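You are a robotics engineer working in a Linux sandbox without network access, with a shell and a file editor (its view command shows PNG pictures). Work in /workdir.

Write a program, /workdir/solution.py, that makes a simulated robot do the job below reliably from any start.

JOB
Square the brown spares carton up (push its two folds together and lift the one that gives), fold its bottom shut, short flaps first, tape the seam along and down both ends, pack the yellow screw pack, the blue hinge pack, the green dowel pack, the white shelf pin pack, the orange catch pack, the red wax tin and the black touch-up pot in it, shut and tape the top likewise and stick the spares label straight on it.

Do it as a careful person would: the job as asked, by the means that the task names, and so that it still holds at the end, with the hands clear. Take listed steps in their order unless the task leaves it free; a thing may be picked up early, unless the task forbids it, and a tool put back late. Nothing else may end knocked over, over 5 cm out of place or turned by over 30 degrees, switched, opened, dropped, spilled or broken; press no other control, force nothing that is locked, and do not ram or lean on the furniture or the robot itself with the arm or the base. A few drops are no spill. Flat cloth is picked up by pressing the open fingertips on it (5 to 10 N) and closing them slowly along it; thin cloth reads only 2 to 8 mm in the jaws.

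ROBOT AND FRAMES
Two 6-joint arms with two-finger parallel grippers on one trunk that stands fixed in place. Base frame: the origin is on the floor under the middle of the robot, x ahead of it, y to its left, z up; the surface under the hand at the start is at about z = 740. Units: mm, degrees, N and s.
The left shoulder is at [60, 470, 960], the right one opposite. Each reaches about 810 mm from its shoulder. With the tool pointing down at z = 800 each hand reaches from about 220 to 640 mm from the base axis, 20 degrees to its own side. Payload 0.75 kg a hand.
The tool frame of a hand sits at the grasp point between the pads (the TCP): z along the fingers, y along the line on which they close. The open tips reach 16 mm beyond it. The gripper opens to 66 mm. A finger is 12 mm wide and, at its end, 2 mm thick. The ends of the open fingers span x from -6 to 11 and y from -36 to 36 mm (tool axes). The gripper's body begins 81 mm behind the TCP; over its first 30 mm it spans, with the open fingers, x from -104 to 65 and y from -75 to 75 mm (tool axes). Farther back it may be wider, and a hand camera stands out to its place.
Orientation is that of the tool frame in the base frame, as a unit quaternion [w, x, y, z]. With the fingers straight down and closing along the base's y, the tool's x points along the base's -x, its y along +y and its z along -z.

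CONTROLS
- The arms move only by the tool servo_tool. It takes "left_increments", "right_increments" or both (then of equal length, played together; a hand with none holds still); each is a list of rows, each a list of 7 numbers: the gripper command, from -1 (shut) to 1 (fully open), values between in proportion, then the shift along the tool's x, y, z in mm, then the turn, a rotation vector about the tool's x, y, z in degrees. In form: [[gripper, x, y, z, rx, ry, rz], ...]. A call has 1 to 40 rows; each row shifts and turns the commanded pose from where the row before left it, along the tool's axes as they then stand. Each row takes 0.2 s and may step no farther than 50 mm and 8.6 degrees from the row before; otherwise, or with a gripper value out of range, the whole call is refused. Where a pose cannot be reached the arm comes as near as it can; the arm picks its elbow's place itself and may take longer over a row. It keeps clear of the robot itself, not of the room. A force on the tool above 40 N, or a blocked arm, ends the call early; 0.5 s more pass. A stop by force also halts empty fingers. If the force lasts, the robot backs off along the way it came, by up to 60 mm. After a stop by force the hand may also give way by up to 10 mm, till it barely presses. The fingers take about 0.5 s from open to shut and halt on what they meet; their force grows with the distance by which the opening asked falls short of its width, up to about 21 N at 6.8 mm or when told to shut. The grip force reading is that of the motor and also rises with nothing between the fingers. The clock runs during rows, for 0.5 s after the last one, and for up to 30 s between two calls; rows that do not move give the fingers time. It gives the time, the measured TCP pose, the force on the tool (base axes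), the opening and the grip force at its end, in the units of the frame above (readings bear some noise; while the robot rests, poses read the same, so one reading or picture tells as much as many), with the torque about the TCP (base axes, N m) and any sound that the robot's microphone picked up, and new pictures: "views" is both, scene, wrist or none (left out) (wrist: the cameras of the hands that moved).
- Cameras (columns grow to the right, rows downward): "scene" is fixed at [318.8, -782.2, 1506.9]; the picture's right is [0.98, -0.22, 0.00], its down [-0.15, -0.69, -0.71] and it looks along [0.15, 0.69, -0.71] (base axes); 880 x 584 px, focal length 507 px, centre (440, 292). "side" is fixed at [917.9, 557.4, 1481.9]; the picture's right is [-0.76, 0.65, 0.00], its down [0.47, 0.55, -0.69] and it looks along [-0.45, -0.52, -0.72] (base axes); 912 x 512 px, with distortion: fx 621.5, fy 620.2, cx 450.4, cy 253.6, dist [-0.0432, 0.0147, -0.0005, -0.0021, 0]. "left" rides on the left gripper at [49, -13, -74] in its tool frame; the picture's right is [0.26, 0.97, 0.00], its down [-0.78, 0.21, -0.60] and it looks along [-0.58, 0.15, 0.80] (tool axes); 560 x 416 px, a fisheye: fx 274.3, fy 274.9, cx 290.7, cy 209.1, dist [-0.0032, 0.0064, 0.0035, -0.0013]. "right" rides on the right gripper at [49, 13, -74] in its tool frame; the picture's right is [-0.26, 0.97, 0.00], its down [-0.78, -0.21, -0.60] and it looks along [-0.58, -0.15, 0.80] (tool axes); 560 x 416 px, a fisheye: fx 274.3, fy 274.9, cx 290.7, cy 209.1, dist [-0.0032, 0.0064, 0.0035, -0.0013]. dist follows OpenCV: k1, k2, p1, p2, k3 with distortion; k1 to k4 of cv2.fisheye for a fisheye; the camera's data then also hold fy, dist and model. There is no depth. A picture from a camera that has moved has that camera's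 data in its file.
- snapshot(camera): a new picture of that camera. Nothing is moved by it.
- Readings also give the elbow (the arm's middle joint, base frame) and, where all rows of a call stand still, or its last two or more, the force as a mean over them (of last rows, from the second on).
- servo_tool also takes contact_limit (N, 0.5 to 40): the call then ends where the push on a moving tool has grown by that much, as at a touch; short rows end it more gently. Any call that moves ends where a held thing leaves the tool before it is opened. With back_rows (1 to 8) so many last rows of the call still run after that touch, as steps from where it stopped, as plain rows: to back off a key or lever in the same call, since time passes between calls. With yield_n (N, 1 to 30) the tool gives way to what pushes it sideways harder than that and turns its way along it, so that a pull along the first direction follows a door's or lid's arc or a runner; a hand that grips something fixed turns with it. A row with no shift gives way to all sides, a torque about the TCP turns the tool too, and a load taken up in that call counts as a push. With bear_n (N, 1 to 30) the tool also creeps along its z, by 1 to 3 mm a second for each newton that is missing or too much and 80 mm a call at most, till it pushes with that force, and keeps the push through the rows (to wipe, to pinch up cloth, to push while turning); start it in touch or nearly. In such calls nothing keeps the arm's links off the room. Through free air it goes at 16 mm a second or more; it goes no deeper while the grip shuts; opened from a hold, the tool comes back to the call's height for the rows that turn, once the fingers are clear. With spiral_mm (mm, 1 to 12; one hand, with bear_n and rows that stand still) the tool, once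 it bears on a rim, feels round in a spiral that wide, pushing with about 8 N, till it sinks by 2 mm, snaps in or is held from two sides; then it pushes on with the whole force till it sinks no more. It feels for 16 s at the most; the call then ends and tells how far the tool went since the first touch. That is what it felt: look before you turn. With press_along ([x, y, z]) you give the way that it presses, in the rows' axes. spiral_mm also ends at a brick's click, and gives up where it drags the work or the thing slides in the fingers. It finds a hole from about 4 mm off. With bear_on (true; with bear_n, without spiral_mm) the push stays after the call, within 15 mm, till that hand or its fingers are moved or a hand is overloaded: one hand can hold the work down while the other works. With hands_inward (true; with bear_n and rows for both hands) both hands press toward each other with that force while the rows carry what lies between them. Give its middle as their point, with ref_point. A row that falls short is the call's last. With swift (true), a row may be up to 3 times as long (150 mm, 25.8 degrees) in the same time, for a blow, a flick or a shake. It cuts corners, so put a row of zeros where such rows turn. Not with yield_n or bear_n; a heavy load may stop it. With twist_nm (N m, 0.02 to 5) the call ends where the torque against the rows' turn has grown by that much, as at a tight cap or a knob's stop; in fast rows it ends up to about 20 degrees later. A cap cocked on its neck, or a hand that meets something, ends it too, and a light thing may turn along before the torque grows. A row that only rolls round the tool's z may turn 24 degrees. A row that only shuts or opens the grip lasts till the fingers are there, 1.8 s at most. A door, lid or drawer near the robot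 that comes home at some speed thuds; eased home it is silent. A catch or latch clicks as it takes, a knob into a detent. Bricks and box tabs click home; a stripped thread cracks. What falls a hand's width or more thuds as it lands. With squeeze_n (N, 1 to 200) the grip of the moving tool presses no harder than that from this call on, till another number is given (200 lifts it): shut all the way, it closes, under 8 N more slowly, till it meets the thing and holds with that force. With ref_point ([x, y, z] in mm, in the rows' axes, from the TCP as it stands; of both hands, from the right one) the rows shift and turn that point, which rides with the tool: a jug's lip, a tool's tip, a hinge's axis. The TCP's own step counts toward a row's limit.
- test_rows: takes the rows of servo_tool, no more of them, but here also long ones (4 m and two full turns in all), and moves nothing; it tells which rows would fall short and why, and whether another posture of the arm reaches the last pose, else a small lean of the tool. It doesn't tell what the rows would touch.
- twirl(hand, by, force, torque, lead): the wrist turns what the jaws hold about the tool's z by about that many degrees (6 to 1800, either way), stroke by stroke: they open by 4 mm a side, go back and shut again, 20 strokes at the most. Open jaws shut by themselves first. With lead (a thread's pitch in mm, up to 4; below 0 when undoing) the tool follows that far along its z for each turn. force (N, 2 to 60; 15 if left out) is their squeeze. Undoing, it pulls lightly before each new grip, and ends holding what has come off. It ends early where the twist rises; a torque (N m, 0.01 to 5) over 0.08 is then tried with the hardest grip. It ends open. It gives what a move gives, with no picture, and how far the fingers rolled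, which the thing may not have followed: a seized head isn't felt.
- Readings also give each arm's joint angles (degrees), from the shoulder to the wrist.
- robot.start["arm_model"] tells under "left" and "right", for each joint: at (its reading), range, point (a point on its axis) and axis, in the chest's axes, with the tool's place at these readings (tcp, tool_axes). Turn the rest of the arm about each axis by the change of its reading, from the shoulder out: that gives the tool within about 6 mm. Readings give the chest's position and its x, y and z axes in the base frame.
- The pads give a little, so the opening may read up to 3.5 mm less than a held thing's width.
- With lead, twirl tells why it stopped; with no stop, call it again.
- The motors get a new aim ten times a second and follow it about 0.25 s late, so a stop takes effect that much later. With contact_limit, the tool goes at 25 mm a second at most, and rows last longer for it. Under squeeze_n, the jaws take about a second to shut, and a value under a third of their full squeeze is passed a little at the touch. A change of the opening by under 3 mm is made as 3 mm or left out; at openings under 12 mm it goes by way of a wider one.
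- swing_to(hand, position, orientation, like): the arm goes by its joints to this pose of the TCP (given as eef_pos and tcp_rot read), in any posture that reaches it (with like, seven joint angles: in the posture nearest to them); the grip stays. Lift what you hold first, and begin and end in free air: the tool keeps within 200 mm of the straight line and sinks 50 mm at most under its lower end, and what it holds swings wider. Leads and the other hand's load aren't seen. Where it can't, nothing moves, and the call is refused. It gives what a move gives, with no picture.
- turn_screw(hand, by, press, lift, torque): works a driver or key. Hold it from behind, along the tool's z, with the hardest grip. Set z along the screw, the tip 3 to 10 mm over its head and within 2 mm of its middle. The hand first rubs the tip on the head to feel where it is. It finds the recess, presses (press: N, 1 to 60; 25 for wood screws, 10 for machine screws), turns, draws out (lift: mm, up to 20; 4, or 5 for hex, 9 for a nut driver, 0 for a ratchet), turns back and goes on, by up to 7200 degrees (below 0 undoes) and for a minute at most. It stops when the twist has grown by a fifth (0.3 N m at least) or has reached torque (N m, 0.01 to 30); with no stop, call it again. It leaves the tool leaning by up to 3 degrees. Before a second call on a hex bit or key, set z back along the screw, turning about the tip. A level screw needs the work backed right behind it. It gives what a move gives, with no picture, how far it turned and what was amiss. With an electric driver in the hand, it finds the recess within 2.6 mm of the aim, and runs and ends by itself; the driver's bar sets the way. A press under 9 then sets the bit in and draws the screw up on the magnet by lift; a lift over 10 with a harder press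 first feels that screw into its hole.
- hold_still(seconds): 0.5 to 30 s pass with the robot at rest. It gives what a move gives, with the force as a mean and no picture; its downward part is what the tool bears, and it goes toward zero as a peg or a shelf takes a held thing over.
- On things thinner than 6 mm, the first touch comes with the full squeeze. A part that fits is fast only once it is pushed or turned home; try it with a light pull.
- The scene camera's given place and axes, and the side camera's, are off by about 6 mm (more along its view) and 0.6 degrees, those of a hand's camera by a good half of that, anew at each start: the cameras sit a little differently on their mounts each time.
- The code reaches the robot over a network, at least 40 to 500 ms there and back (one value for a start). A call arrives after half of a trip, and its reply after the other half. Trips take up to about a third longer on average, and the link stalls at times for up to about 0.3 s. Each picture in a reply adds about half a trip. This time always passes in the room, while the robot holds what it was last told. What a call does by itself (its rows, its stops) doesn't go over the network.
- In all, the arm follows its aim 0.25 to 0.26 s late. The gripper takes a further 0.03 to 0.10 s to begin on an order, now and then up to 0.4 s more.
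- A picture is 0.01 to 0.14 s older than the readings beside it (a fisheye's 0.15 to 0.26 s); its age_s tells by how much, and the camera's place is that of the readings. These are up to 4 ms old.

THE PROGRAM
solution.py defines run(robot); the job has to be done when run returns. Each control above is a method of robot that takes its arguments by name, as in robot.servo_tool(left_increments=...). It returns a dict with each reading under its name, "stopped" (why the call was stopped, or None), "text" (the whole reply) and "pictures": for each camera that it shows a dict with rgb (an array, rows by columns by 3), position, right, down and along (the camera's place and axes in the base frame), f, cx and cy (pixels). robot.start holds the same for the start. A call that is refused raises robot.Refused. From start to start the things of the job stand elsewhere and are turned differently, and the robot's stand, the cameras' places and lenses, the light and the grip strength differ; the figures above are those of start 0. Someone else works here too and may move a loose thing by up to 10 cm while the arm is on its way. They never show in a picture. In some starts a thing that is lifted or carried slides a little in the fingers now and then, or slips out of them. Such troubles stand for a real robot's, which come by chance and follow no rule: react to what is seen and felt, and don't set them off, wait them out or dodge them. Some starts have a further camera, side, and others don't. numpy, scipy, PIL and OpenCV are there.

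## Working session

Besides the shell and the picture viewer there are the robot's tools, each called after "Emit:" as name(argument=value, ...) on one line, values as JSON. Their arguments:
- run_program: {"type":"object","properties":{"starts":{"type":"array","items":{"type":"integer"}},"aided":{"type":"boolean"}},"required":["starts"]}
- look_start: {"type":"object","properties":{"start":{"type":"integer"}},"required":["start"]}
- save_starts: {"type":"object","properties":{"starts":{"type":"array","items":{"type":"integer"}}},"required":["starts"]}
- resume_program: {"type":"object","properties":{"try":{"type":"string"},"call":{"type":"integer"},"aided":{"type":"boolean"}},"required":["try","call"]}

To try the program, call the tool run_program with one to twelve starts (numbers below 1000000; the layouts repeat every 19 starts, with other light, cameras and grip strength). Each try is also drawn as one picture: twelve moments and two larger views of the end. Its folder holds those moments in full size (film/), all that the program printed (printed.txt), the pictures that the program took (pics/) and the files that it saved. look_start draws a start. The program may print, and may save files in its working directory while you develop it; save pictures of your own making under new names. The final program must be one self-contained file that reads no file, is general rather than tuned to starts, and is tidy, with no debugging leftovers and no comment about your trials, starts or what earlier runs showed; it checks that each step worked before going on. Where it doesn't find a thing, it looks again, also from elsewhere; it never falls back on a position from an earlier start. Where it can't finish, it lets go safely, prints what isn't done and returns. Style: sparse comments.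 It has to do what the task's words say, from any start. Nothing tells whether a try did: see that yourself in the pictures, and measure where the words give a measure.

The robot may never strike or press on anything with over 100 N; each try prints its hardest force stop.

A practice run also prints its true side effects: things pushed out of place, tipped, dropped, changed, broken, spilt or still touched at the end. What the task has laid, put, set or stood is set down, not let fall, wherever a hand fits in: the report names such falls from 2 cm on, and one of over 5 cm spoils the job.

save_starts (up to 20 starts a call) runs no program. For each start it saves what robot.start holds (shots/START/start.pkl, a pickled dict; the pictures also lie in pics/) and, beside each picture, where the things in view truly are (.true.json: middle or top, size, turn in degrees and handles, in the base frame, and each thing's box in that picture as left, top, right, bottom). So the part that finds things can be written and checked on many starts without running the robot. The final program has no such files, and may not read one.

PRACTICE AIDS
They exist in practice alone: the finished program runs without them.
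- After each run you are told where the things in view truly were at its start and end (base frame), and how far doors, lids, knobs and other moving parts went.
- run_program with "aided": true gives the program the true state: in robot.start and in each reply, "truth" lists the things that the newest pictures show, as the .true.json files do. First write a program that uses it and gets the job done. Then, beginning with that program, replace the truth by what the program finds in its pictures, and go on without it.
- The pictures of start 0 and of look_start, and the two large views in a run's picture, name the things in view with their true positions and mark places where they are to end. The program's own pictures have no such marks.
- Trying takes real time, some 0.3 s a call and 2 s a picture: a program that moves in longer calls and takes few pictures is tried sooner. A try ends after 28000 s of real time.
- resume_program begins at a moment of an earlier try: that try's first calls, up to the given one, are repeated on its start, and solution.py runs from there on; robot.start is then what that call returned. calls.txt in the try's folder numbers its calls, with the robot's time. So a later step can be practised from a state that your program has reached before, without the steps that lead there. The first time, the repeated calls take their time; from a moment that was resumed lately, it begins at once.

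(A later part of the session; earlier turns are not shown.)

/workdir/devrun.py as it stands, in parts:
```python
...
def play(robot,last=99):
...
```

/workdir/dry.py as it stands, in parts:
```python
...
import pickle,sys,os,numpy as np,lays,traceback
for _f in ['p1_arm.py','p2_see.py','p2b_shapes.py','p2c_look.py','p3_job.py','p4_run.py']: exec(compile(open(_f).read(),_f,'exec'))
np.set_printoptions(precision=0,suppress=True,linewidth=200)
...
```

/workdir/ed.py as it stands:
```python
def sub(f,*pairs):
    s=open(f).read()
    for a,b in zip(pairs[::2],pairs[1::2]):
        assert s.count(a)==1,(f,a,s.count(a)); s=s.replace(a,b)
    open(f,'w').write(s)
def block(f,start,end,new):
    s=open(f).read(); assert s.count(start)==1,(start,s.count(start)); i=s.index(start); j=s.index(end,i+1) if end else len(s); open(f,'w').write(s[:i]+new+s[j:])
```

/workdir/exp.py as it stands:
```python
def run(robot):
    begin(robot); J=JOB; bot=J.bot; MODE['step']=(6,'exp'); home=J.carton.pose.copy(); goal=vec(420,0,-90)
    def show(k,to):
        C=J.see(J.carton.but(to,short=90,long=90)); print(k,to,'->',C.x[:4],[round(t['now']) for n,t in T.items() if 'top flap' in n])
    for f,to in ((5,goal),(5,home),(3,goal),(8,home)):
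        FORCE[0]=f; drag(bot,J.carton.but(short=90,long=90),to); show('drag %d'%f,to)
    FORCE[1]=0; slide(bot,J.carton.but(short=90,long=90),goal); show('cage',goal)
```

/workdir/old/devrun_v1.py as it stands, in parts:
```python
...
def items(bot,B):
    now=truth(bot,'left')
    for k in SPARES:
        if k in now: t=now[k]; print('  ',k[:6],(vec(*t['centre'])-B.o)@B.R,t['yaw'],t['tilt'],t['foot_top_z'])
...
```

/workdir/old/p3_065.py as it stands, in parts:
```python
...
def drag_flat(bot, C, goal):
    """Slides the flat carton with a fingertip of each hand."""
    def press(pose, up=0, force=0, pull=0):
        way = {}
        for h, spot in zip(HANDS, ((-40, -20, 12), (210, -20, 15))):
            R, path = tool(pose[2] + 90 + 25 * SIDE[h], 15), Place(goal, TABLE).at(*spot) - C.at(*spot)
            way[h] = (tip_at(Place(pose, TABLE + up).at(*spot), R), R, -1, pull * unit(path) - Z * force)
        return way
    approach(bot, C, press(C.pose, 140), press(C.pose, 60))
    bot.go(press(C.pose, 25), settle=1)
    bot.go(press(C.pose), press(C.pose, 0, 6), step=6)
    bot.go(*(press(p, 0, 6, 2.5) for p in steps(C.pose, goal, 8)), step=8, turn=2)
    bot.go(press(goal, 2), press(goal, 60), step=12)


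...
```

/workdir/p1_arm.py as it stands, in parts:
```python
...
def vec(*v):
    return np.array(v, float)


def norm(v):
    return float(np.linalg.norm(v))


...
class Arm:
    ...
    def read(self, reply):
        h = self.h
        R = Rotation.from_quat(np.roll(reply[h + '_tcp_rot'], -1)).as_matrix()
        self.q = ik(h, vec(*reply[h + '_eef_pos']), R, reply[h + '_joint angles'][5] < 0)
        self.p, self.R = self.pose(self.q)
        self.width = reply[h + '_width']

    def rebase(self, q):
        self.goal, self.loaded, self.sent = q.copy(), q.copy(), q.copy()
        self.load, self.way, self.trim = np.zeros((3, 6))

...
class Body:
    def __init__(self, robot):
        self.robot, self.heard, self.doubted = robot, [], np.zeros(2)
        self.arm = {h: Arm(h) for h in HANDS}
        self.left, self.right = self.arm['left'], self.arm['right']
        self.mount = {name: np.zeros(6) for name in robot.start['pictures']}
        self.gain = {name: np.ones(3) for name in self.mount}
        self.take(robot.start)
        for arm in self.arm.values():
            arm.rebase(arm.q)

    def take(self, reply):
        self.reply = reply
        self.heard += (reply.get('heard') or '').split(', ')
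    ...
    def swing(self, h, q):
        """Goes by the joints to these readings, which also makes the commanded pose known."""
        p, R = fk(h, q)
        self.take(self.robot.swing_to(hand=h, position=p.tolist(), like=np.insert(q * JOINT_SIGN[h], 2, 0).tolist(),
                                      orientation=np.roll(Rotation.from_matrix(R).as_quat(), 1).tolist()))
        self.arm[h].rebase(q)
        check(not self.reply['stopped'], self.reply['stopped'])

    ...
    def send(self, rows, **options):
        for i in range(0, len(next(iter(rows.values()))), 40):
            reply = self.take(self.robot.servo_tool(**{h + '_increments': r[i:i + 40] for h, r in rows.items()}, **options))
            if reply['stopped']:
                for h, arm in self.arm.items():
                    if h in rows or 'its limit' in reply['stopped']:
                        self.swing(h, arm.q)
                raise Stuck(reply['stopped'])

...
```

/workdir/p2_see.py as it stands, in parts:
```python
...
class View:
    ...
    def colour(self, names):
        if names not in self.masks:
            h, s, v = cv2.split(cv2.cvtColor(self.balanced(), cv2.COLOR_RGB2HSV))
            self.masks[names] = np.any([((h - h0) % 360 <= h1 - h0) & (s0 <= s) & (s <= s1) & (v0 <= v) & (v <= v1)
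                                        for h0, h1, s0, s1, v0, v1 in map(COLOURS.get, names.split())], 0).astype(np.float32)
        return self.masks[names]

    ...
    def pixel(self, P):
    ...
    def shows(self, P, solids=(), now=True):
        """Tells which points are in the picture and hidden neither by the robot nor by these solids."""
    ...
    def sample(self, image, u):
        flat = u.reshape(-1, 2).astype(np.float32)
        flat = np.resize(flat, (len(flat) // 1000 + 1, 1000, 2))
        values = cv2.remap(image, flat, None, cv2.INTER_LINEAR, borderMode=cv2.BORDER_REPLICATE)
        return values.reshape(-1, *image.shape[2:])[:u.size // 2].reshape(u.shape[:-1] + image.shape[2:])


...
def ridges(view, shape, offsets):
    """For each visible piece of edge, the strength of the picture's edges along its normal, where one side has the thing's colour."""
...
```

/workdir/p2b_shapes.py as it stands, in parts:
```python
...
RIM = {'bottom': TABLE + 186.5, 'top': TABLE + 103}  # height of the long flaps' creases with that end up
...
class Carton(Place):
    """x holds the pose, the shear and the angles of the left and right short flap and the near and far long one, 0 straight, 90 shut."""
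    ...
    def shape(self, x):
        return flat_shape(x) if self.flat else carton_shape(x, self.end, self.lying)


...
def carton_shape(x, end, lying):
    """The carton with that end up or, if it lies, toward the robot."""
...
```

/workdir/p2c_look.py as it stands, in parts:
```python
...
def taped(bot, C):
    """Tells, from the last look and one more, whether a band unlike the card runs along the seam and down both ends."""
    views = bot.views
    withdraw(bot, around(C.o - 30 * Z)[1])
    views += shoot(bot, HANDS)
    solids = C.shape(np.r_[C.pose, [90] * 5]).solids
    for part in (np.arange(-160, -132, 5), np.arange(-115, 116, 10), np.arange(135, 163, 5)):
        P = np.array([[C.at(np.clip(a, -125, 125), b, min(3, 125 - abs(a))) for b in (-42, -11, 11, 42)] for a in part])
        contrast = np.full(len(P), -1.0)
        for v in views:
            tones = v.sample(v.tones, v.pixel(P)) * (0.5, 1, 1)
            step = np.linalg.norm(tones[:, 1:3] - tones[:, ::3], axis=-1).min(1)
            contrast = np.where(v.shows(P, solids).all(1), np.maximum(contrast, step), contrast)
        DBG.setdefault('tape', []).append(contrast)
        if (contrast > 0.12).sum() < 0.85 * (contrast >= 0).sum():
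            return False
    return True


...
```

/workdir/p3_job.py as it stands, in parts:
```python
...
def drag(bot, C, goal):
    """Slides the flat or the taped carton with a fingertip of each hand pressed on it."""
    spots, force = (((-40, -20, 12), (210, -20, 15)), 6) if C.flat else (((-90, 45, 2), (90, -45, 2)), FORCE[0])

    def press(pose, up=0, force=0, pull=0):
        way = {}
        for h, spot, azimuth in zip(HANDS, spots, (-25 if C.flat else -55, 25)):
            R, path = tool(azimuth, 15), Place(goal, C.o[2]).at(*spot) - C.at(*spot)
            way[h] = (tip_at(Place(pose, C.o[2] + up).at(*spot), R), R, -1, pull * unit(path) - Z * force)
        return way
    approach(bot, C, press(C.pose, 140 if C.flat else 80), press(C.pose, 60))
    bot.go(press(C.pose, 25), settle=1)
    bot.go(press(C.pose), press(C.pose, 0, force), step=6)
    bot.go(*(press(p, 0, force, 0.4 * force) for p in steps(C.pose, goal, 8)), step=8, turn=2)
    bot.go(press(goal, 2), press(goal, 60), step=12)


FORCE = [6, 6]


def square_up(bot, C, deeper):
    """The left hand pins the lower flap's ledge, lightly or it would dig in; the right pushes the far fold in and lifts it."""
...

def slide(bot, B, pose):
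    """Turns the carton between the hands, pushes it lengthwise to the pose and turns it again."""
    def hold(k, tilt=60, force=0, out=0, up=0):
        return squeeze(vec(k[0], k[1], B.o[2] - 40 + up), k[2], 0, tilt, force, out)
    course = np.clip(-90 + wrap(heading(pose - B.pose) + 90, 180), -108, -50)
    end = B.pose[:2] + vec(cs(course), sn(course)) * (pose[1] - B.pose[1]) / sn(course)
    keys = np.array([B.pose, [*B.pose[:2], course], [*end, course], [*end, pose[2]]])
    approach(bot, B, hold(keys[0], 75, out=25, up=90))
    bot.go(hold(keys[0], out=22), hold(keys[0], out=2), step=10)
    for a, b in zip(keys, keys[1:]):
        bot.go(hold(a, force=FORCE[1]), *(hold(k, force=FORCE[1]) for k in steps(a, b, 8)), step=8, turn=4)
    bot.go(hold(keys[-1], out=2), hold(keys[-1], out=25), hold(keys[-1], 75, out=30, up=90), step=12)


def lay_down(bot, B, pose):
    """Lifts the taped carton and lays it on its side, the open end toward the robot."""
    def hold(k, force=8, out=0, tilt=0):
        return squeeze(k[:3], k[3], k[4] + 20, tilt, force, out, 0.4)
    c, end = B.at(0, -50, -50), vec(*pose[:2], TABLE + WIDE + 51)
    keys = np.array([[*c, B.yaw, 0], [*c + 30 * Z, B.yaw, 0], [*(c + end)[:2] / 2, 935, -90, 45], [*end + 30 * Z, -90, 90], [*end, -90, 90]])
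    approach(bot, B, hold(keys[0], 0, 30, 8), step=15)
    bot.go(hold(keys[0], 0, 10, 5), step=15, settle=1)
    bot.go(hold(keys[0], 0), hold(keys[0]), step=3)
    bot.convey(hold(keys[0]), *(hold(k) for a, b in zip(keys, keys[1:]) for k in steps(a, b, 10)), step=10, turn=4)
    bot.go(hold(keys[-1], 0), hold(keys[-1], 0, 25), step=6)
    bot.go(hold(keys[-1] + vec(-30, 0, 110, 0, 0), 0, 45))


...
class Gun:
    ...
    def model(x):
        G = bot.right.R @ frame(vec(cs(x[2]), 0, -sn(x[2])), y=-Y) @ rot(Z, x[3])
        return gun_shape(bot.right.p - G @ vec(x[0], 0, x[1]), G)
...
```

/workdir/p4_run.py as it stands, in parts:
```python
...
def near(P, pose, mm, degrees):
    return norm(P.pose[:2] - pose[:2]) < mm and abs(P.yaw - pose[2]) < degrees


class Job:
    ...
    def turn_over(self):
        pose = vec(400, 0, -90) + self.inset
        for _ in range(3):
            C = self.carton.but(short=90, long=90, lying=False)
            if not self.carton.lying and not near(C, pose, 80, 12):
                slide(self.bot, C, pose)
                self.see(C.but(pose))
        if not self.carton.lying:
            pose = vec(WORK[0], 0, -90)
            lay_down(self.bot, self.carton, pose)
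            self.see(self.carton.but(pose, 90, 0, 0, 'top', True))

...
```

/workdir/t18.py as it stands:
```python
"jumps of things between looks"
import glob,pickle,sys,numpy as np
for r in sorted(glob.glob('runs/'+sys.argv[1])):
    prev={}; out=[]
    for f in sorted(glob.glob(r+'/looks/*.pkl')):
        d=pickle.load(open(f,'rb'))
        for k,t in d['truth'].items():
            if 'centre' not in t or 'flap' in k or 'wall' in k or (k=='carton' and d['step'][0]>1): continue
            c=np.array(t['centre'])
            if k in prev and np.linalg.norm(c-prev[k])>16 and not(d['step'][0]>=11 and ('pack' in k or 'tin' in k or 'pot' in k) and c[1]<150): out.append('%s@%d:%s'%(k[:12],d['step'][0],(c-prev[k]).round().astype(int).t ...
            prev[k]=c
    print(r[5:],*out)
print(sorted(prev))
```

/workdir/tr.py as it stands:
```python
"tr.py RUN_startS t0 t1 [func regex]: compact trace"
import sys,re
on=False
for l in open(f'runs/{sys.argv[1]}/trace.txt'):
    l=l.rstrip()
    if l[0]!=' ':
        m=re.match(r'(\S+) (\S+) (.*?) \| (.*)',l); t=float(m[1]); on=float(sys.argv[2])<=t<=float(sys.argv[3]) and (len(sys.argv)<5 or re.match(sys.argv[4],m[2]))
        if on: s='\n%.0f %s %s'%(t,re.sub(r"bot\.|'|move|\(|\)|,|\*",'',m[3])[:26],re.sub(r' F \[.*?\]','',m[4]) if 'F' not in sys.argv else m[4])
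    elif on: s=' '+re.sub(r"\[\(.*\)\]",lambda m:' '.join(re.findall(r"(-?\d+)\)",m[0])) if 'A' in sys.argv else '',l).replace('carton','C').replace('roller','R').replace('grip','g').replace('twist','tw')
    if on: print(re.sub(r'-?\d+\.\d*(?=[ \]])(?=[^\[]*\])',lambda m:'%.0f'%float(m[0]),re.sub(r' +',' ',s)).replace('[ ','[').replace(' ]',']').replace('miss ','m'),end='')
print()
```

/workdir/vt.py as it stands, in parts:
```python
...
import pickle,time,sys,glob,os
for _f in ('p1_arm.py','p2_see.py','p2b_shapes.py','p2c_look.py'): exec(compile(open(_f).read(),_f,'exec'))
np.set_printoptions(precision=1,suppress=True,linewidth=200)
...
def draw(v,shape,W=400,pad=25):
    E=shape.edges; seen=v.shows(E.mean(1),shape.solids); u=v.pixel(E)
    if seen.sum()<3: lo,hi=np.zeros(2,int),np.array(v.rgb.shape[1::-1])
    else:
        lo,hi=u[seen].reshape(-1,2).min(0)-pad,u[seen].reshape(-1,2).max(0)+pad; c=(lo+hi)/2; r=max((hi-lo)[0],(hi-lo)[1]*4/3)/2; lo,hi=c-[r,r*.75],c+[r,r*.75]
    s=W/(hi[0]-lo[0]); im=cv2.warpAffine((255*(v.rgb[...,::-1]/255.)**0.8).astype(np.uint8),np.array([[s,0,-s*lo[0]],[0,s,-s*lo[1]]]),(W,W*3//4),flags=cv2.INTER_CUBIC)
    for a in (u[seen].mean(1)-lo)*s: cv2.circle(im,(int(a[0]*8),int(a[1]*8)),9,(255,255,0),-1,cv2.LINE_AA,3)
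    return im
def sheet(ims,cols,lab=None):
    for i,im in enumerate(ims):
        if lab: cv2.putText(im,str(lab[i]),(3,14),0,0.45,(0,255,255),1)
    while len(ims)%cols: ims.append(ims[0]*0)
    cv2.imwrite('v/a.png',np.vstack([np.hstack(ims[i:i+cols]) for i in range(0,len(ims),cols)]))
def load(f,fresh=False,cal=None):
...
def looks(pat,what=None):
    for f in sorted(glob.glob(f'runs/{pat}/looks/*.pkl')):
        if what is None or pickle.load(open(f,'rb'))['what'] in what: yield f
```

```bash
cd /workdir && for s in 9 10 7; do echo == $s; awk -v s=$s '(s==9&&/MARK 6/)||(s==10&&/MARK 15/)||(s==7&&/MARK 17/){f=1} f' runs/066_start$s/notes.txt | grep -v -E "^ *[0-9]+ (MARK|tape gun|confirm tape)" | cut -c1-130 | head -$((s==9?7:15)); done; python t18.py '066_start1[07]' | sed -E 's/red carton t@[0-9]+:\[[^]]*\] ?//g' | head -2
```

```text
== 9
 618 confirm carton 0.55 1
 648 carton 363 -30 -91 91 0 4 4 2 | e 1 -5 -1 2 0 5 3 0 | 0.94 0.47
 659 confirm carton 0.42 1
 683 carton 362 -29 -91 89 -46 -48 4 0 | e -1 0 0 0 2 0 3 -1 | 0.94 0.52
 688 confirm carton 0.54 1
 707 carton 360 -31 -94 90 -46 -48 1 -53 | e 0 0 -1 0 2 0 0 -2 | 0.91 0.53
 707 TROUBLE (8, 'spread') Stuck('a long flap is in the way') [('spread', 'check(max(getattr(self.see(self.carton.but(**{pair: -49
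== 10
 985 carton 361 -28 -93 91 -49 -49 -51 -52 | e 0 -2 0 1 -1 0 -52 0 | 0.92 0.58
 996 confirm carton 0.50 2
1037 carton 362 -27 -93 90 81 83 -50 -52 | e -1 -1 0 1 -1 0 2 1 | 0.89 0.62
1044 confirm carton 0.58 0
1071 carton 357 -116 -28 91 81 83 -18 -21 | e 1 0 0 2 -1 0 -1 -2 | 0.82 0.71
1076 confirm carton 0.78 1
1123 carton 350 -117 -27 91 90 90 89 89 | e 0 -1 -1 1 -1 -1 -2 -2 | 0.87 0.76
1164 grip [-9.3 -3.4] 39.0 [-10.1  -5.6  38.   -1.4] 21.4
1177 grip [-10.7  -2.4] 35.8 [-13.3  -5.4  35.6   0.5] 21.8 rrr
1206 grip [-9.1 -3.4] 35.6 [-14.5  -5.4  35.9  -1.7] 21.8 rrrrrrrrrr
1278 carton 350 -118 -26 91 90 90 88 89 | e 0 -1 0 1 0 0 -3 -1 | 0.84 0.66 rrrrrrrrrrrrsrsrs
1282 taped True n6:43 43 n24:23 56 n6:31 32
1287 label 511 -482 0 824 | e 1 -2 0 0 | 0.98 0.81
1299 confirm label 0.89 0.92 9
1348 TROUBLE (20, 'fetch_label') Refused('it found no way there; nothing moved') [('swing', 'self.take(self.robot.swing_to(hand=h,
== 7
1191 confirm carton 0.63 1
1221 carton 391 -114 -32 92 83 83 -16 -21 | e 4 2 0 2 1 0 0 -2 | 0.79 0.69
1228 confirm carton 0.67 0
1278 carton 383 -111 -30 91 90 90 89 89 | e 2 5 0 1 0 0 -2 -2 | 0.85 0.72
1325 grip [-11.   -5.4] 35.4 [ -9.  -10.6  35.7  -1.3] 21.4
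1339 grip [-13.2  -4. ] 33.1 [-11.1 -10.3  33.5   0.1] 21.8 rrr
1370 grip [-12.  -4.] 33.4 [-10.5 -10.8  33.8  -1.3] 21.8 rrrrrrrrrr
1447 carton 384 -112 -31 92 90 90 88 88 | e 2 4 -1 2 0 0 -2 -2 | 0.81 0.60 rrrrrrrrrrrrs
1452 taped False n6:50 50 n24:8 44
1452 TROUBLE (19, 'seal') Stuck('the tape is not all there') [('seal', "check(taped(bot, self.see(C.but(short=90, long=90))), 'the
1465 carton 384 -112 -31 92 90 90 76 75 | e 3 4 -1 2 0 0 -14 -16 | 0.79 0.64
1472 confirm carton 0.51 1
1515 carton 383 -112 -31 91 90 90 68 88 | e 2 4 -1 1 0 0 -22 -2 | 0.87 0.58
1515 TROUBLE (19, 'seal') Stuck('a long flap stands open') [('seal', "check(min(C.long) > 75, 'a long flap stands open')")] miss [
1541 carton 384 -113 -31 92 84 90 76 74 | e 3 3 -1 2 -6 0 -14 -16 | 0.81 0.61
066_start10 carton@1:[40, -23, 0] yellow screw@10:[-7, -282, -3] spares label@20:[-169, 393, 26] spares label@20:[173, 29, -5]
066_start17 carton@1:[78, 3, 0] 
```

```bash
cd /workdir && export OMP_NUM_THREADS=1 && python - <<'E'
from ed import *
block('p3_job.py','def slide(','def lay_down(','')
sub('p3_job.py',"FORCE = [6, 6]\n\n\n","","    spots, force = (((-40, -20, 12), (210, -20, 15)), 6) if C.flat else (((-90, 45, 2), (90, -45, 2)), FORCE[0])\n","    spots = ((-40, -20, 12), (210, -20, 15)) if C.flat else ((-90, 45, 2), (90, -45, 2))\n",
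"press(C.pose, 0, force), step=6","press(C.pose, 0, 6), step=6","press(p, 0, force, 0.4 * force)","press(p, 0, 6, 2.5)")
sub('p4_run.py',"pose = vec(400, 0, -90) + self.inset","pose = vec(425, 0, -92) + self.inset / 2","near(C, pose, 80, 12)","near(C, pose, 30, 9)","slide(self.bot, C, pose)","drag(self.bot, C, pose)")
open('exp.py','w').write('def run(robot):\n    play(robot)\n')
E
python tr.py 066_start10 1299 1365 | cut -c1-190 | tail -22
cat > t35.py <<'E'
exec(open('vt.py').read())
def crop(v,c,r,W=520):
    P=c+r*np.array([(x,y,z) for x in(-1,1) for y in(-1,1) for z in(-.5,.3)]); u=v.pixel(P); lo,hi=u.min(0),u.max(0); m=(lo+hi)/2; h=max((hi-lo)[0],(hi-lo)[1]*4/3)/2; lo=m-[h,h*.75]; s=W/(2*h)
    return cv2.warpAffine((255*(v.rgb[...,::-1]/255.)**0.8).astype(np.uint8),np.array([[s,0,-s*lo[0]],[0,s,-s*lo[1]]]),(W,W*3//4),flags=cv2.INTER_CUBIC)
def at(run,t,what=None):
    L=[(abs(d['t']-t),f) for f in looks(run,what) for d in [pickle.load(open(f,'rb'))]]; return load(min(L)[1])
E
cat > t36.py <<'E'
exec(open('t35.py').read())
ims=[];lab=[]
bot,views,d=at('066_start9',707,['carton'])
for v in sorted(views,key=lambda v:v.name)[:4]: ims.append(draw(v,carton_shape(d['x'],'top',False),400,45)); lab.append('9 '+v.name)
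bot,views,d=at('066_start7',1452,['taped'])
for v in views[:4]: ims.append(crop(v,vec(*d['guess'][:2],RIM['top']),110,400)); lab.append('7 '+v.name)
sheet(ims,4,lab)
E
python t36.py
```

```text
1325 right nipP x z step=5 sett r [328 -62 898] m[-1 0 -0] w 0.0
1327 right nipP x z step=5 sett r [321 -56 885] m[-0 3 4] w 0.0
1328 right nipP x z step=5 sett r [320 -59 880] m[-1 0 -1] w 0.0
1330 right nipP x z step=5 sett r [319 -58 866] m[2 -2 1] w 0.0
1331 right nipP x z step=5 sett r [319 -58 866] m[2 -2 1] w 0.0
1332 right nipP x z step=5 sett r [319 -58 865] m[3 -2 6] w 0.0
1333 right nipP x z step=5 sett r [318 -57 863] m[2 -1 4] w 1.2
1338 left dabP 0 190 110 dabP 2 l [388 -81 878] m[0 5 3] w 0.0
1339 left dabP 0 190 110 dabP 2 l [386 -83 869] m[-2 3 -6] w 0.0
1341 left dabP 20 0 1 dabP 20 0 l [386 -85 864] m[-2 0 3] w 0.0
1343 right nipP -44 11 -0.55 ho r [319 -58 861] m[3 -2 -3] w 14.4
1346 right nipP -66 11 -0.55 ni r [314 -57 861] m[30 -17 -6] w 14.4
1348 right nipP -80 70 -0.55 ni r [290 -61 858] m[50 180 -94] w 4.3 stopped in row 6 (right hand): the force on the tool passed its limit at 40 N (the readings are from after the stop); the 
1351 go{h: None None min1 arm.w l [373 -100 885] m[-15 -14 24] w 0.0 | r [292 -61 862] m[52 180 -91] w 16.4
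1352 h shiftedh up Z - back a l [377 -86 908] m[-13 -9 24] w 0.0
1353 h shiftedh up Z - back a r [288 -51 876] m[64 181 -92] w 16.8
1355 h shiftedh up Z - back a l [378 -76 938] m[-14 -8 26] w 0.0
1356 h shiftedh up Z - back a r [279 -41 891] m[69 182 -97] w 16.8
1358 h shiftedh up Z - back a l [380 -73 991] m[-12 -4 29] w 0.0
1360 h shiftedh up Z - back a r [272 -34 924] m[61 188 -114] w 17.2
1362 h shiftedh up Z - back a l [380 -69 1038] m[-12 -1 26] w 0.0
1364 h shiftedh up Z - back a l [378 -65 1090] m[-14 4 28] w 0.0
```

View /workdir/v/a.png

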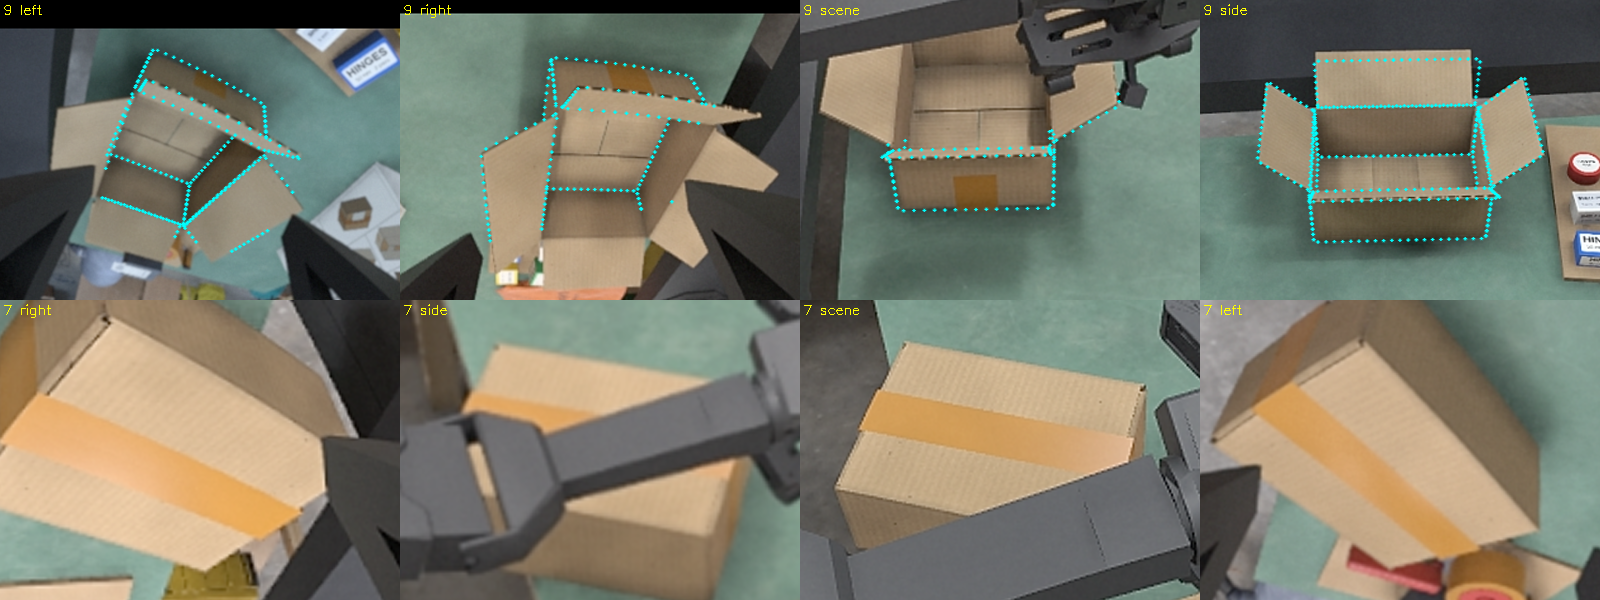

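```bash
cd /workdir && export OMP_NUM_THREADS=1 && for r in 064_start14 065_start0 065_start2 066_start12 066_start15 066_start10; do echo "$r $(grep -E 'lay_label' runs/$r/trace.txt | grep -E 'nip\(P, (x|-44|-66)' | tail -4 | sed -E 's/.*\| r \[([^]]*)\] miss (.*) w ([0-9.-]+).*/\2 w\3;/' | tr -s ' ' | tr '\n' ' ')"; done
cat > t37.py <<'E'
"lateral offset of the tape in 'taped' looks"
exec(open('t35.py').read())
for f in looks(sys.argv[1],['taped']):
    bot,views,d=load(f); C=Carton(d['guess'],*d['carton']); solids=C.shape(np.r_[C.pose,[90]*5]).solids; out=[]
    for a in (-160,-140,-115,-60,0,60,115,140,160):
        bs=np.arange(-55,56,1.); P=np.array([[C.at(np.clip(a+k,-125,125),b,min(3,125-abs(a+k))) for b in bs] for k in(-3,0,3)]); sc=0
        for v in views:
            if v.shows(P,solids).mean()<.9: continue
            t=(v.sample(v.tones,v.pixel(P))*(0.5,1,1)).mean(0); e=np.linalg.norm(t[4:]-t[:-4],axis=1); sc=sc+np.minimum(e[:-48],e[48:])
        out.append('%3d'%(sc.argmax()-29) if np.ndim(sc) and sc.max()>.1 else '  ?')
    print(f[5:16],C.end[:3],*out)
E
python t37.py '06[56]_*' | sort -k2,2 -s; cat > t36.py <<'E'
exec(open('t35.py').read())
ims=[];lab=[]
bot,views,d=at('066_start10',1348,['trouble'])
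for v in views:
    ims.append(crop(v,bot.right.p+vec(20,-10,-5),45,400)); lab.append(v.name)
sheet(ims,4,lab)
E
python t36.py
```

```text
064_start14 [2.1 0.2 5.2] F [1, -6, 6] w0.0; [1.5 0.4 4.6] F [0, -11, 9] w0.1; [-0.2 -0.6 -3.1] F [3, 0, -2] w14.7; [-1.7 0.2 -3.5] F [-1, -14, 3] w15.1; 
065_start0 [ 2.8 -1.4 5.5] F [0, -12, 8] w0.2; [ 2. -0.9 3.5] F [-1, -10, 10] w0.8; [ 0.2 1.8 -2.4] F [1, 1, -2] w14.6; [-2.8 3. -2.8] F [-1, -10, 3] w15.0; 
065_start2 [1.9 0.3 4.4] F [-4, -14, 7] w0.3; [0.7 0.9 1.5] F [-2, 4, 6] w1.3; [ 1.9 1. -4.2] F [2, 8, -2] w14.9; [-0.3 1. -3. ] F [-1, -13, 2] w15.2; 
066_start12 [3.7 0.3 5.8] F [0, -8, 7] w0.0; [3.5 0.6 5.3] F [2, -10, 12] w0.0; [-0.7 1.1 -2.7] F [4, 9, -1] w14.6; [-4.4 -0.8 -5.1] F [-2, -11, 2] w15.1; 
066_start15 [1.2 1.1 5.3] F [0, -7, 7] w0.0; [1.1 1.2 4.9] F [1, -7, 10] w0.0; [ 0.2 0.4 -3.5] F [3, 10, -3] w14.8; [-1.4 -1.4 -3.5] F [0, -12, 2] w15.1; 
066_start10 [ 2.9 -1.6 6.3] F [-3, -16, 10] w0.0; [ 2. -1. 3.7] F [-4, -15, 15] w1.2; [ 3.4 -1.5 -2.9] F [4, 2, 1] w14.4; [ 30.1 -17.1 -5.9] F [9, -19, 0] w14.4; 
065_start0/ bot   2   2   1   1   1   2   2   2   0
065_start2/ bot   1   0   0  -1   1   2   1  -1  -2
065_start3/ bot  -1  -1   0  -1   0   0   1  -1   0
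065_start5/ bot   0   0   1   1   2   2   2   1   1
065_start6/ bot   1   1   0   0   1   0   0  -1   0
065_start8/ bot   2   2   0   0   1   1   1  -1   0
066_start1/ bot   1   1  -1   0   1   1   0   1   1
066_start10 bot   2   2   1   1   1   2   1   0   0
066_start11 bot   0   0  -1  -1   1   1   1   1   0
066_start12 bot   1   1   1   1   1   1   1   1   1
066_start13 bot   0   1   0   1   1   0   0   0   0
066_start15 bot   0   0  -1  -1   0   1   1  -1   0
066_start16 bot   1   1   0   0   0   1   1   1   1
066_start17 bot  -1  -1  -1  -1   0   1   2   2   2
066_start4/ bot   3   3   1   0   1   2   2   2   1
066_start7/ bot  -1  -1  -1  -2  -1   1   1  -1  -1
066_start8/ bot   0   1   0   0   1   1   0  -2  -1
066_start9/ bot   0   2   1   1   1   1   1   1   0
065_start0/ top   4   2   1   2   1   2   2   ?   ?
065_start2/ top   0   0   1   0   0   2   2  -1  -1
065_start3/ top   0   0   0  -1   0   1   1  -1  -1
065_start5/ top   0   0   2   2   2   3   2   1   0
065_start6/ top   1   1  -1   0   0   1   0   1   1
066_start10 top   1   3   2   2   2   2  -1   0   0
066_start12 top   0   0   2   1   1   1   1   0   1
066_start15 top   1   1   0   0   0   3   3   0   0
066_start4/ top   2   2   1   0   1   2   1   2   0
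066_start7/ top   0   0  -1  -2  -1   1   0  -2  -2
```

View /workdir/v/a.png

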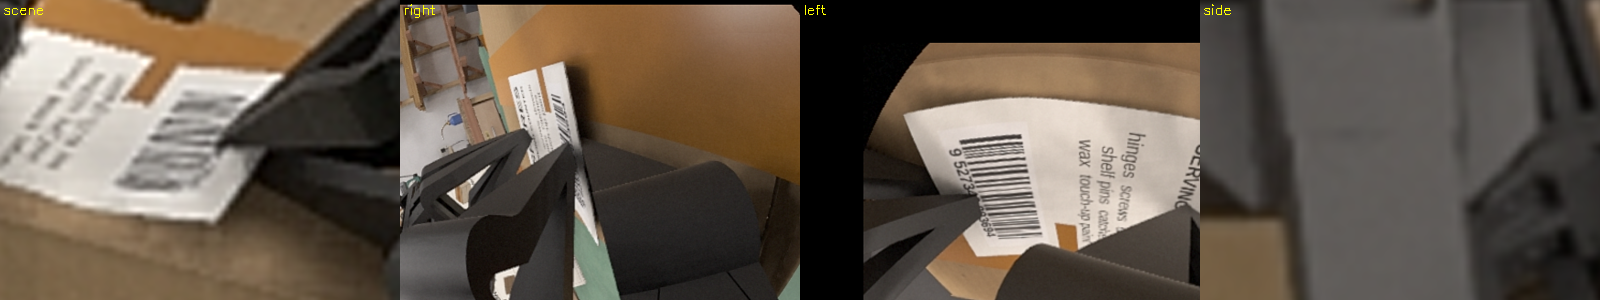

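```bash
cd /workdir && export OMP_NUM_THREADS=1 && python - <<'E'
from ed import *
sub('p1_arm.py',"""                        self.swing(h, arm.q)
""","""                        arm.rebase(arm.q)
                        with suppress(self.robot.Refused):
                            self.swing(h, arm.q)
""")
sub('p2c_look.py',"(contrast > 0.12).sum() < 0.85 * (contrast >= 0).sum()","(contrast > 0.1).sum() < 0.7 * (contrast >= 0).sum()")
E
cat > t38.py <<'E'
"flap scans: right guess and wrong guess"
exec(open('vt.py').read())
def support2(shape,views):
    s=0
    for v in views:
        st,seen,u,n=ridges(v,shape,np.arange(-6,6.1,0.5))
        r=v.colour('robot'); clear=1-np.maximum(v.sample(r,u+4*n),v.sample(r,u-4*n))
        s+=(st[:,4:-4].max(1)-0.25*clear).sum()
    return s
def support3(shape,views):
    s=support2(shape,views)
    for v in views:
        P=shape.spots['card tape']; P=P[v.shows(P)]; u=v.pixel(P)
        s-=v.sample(v.colour('table'),u).sum()*0.3
    return s
S0=support; bad={}; n=0
for f in looks(sys.argv[1],['carton']):
    d=pickle.load(open(f,'rb'))
    R=d.get('ranges') or ()
    if not R or R[0][0]==3 or len(R)>2: continue
    bot,views,d=load(f); model=lambda x:carton_shape(x,*d['carton']); x=d['x'].copy(); g=vec(*d['guess']); ks=[k for k,_ in R]; x[ks]=g[ks]
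    if len(sys.argv)>2: views=[v for v in views if v.name!='side']
    n+=1
    for name,fn in (('old',S0),('new',support2),('new3',support3)):
        for k in ks:
            vals=np.arange(-70,100,9); sc=np.array([fn(model(np.r_[x[:k],a,x[k+1:]]),views) for a in vals]); own=fn(model(x),views)
            far=np.abs(vals-g[k])>24; bad.setdefault((name,d['step'][1][:5],k),[]).append(max(own,sc[~far].max())-sc[far].max())
for k,v in sorted(bad.items(),key=lambda kv:kv[0][1:]+kv[0][:1]):
    if k[0]=='new': print('\n',k[1:],len(v),end=' ')
    print(k[0],np.sort(v)[:3].round(),round(np.median(v)),end=' | ')
E
python t38.py '066_start[479]' > /tmp/a.txt & python t38.py '066_start1[025]' noside > /tmp/b.txt; wait; cat /tmp/a.txt; echo; cat /tmp/b.txt
```

```text
 ('seal', 6) 8 new [12. 12. 12.] 36 | new3 [12. 12. 12.] 36 | old [10. 11. 11.] 41 | 
 ('seal', 7) 8 new [13. 14. 15.] 27 | new3 [13. 14. 15.] 31 | old [13. 14. 15.] 28 | 
 ('short', 4) 5 new [22. 24. 33.] 33 | new3 [24. 28. 35.] 35 | old [24. 28. 32.] 32 | 
 ('short', 5) 5 new [12. 14. 16.] 16 | new3 [12. 16. 17.] 17 | old [14. 14. 16.] 16 | 
 ('sprea', 4) 3 new [ 8.  9. 13.] 9 | new3 [ 8.  9. 13.] 9 | old [ 7.  9. 11.] 9 | 
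 ('sprea', 5) 3 new [10. 14. 30.] 14 | new3 [10. 14. 30.] 14 | old [10. 10. 28.] 10 | 
 ('sprea', 6) 6 new [2. 4. 5.] 5 | new3 [2. 4. 5.] 5 | old [-5. -2. -2.] -1 | 
 ('sprea', 7) 6 new [31. 36. 39.] 42 | new3 [31. 36. 39.] 42 | old [27. 35. 36.] 38 | 

 ('seal', 6) 6 new [17. 20. 21.] 22 | new3 [17. 20. 24.] 25 | old [17. 20. 21.] 23 | 
 ('seal', 7) 6 new [16. 23. 26.] 26 | new3 [23. 25. 26.] 26 | old [17. 25. 25.] 26 | 
 ('short', 4) 6 new [20. 25. 27.] 29 | new3 [21. 25. 27.] 31 | old [22. 25. 28.] 30 | 
 ('short', 5) 6 new [18. 19. 23.] 26 | new3 [19. 20. 23.] 28 | old [18. 20. 23.] 25 | 
 ('sprea', 4) 3 new [ 3.  6. 14.] 6 | new3 [ 3.  6. 16.] 6 | old [ 5.  6. 13.] 6 | 
 ('sprea', 5) 3 new [ 5. 12. 20.] 12 | new3 [ 5. 12. 21.] 12 | old [ 5. 13. 20.] 13 | 
 ('sprea', 6) 3 new [ 1.  9. 18.] 9 | new3 [ 1. 10. 18.] 10 | old [-2.  8. 18.] 8 | 
 ('sprea', 7) 3 new [23. 28. 36.] 28 | new3 [23. 28. 36.] 28 | old [22. 26. 35.] 26 | 
```

```bash
cd /workdir; ls; wc -l p*.py
```

```text
__pycache__
ba.py
build.py
c2.py
cam.py
core.py
d0.py
d1.py
design.py
devrun.py
dry.py
dx.py
ed.py
exp.py
kin.py
lay.py
lays.py
mk.py
old
p1_arm.py
p2_see.py
p2b_shapes.py
p2c_look.py
p3_job.py
p4_run.py
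pics
runs
sh.py
shots
show.py
solution.py
start0
t1.py
t10.py
t11.py
t12.py
t13.py
t14.py
t15.py
t16.py
t17.py
t18.py
t19.py
t2.py
t20.py
t21.py
t3.py
t30.py
t31.py
t32.py
t33.py
t34.py
t35.py
t36.py
t37.py
t38.py
t4.py
t5.py
t6.py
t7.py
t8.py
t9.py
tools.py
tr.py
v
vt.py
vv.py
  311 p1_arm.py
  324 p2_see.py
  113 p2b_shapes.py
  204 p2c_look.py
  419 p3_job.py
  170 p4_run.py
 1541 total
```

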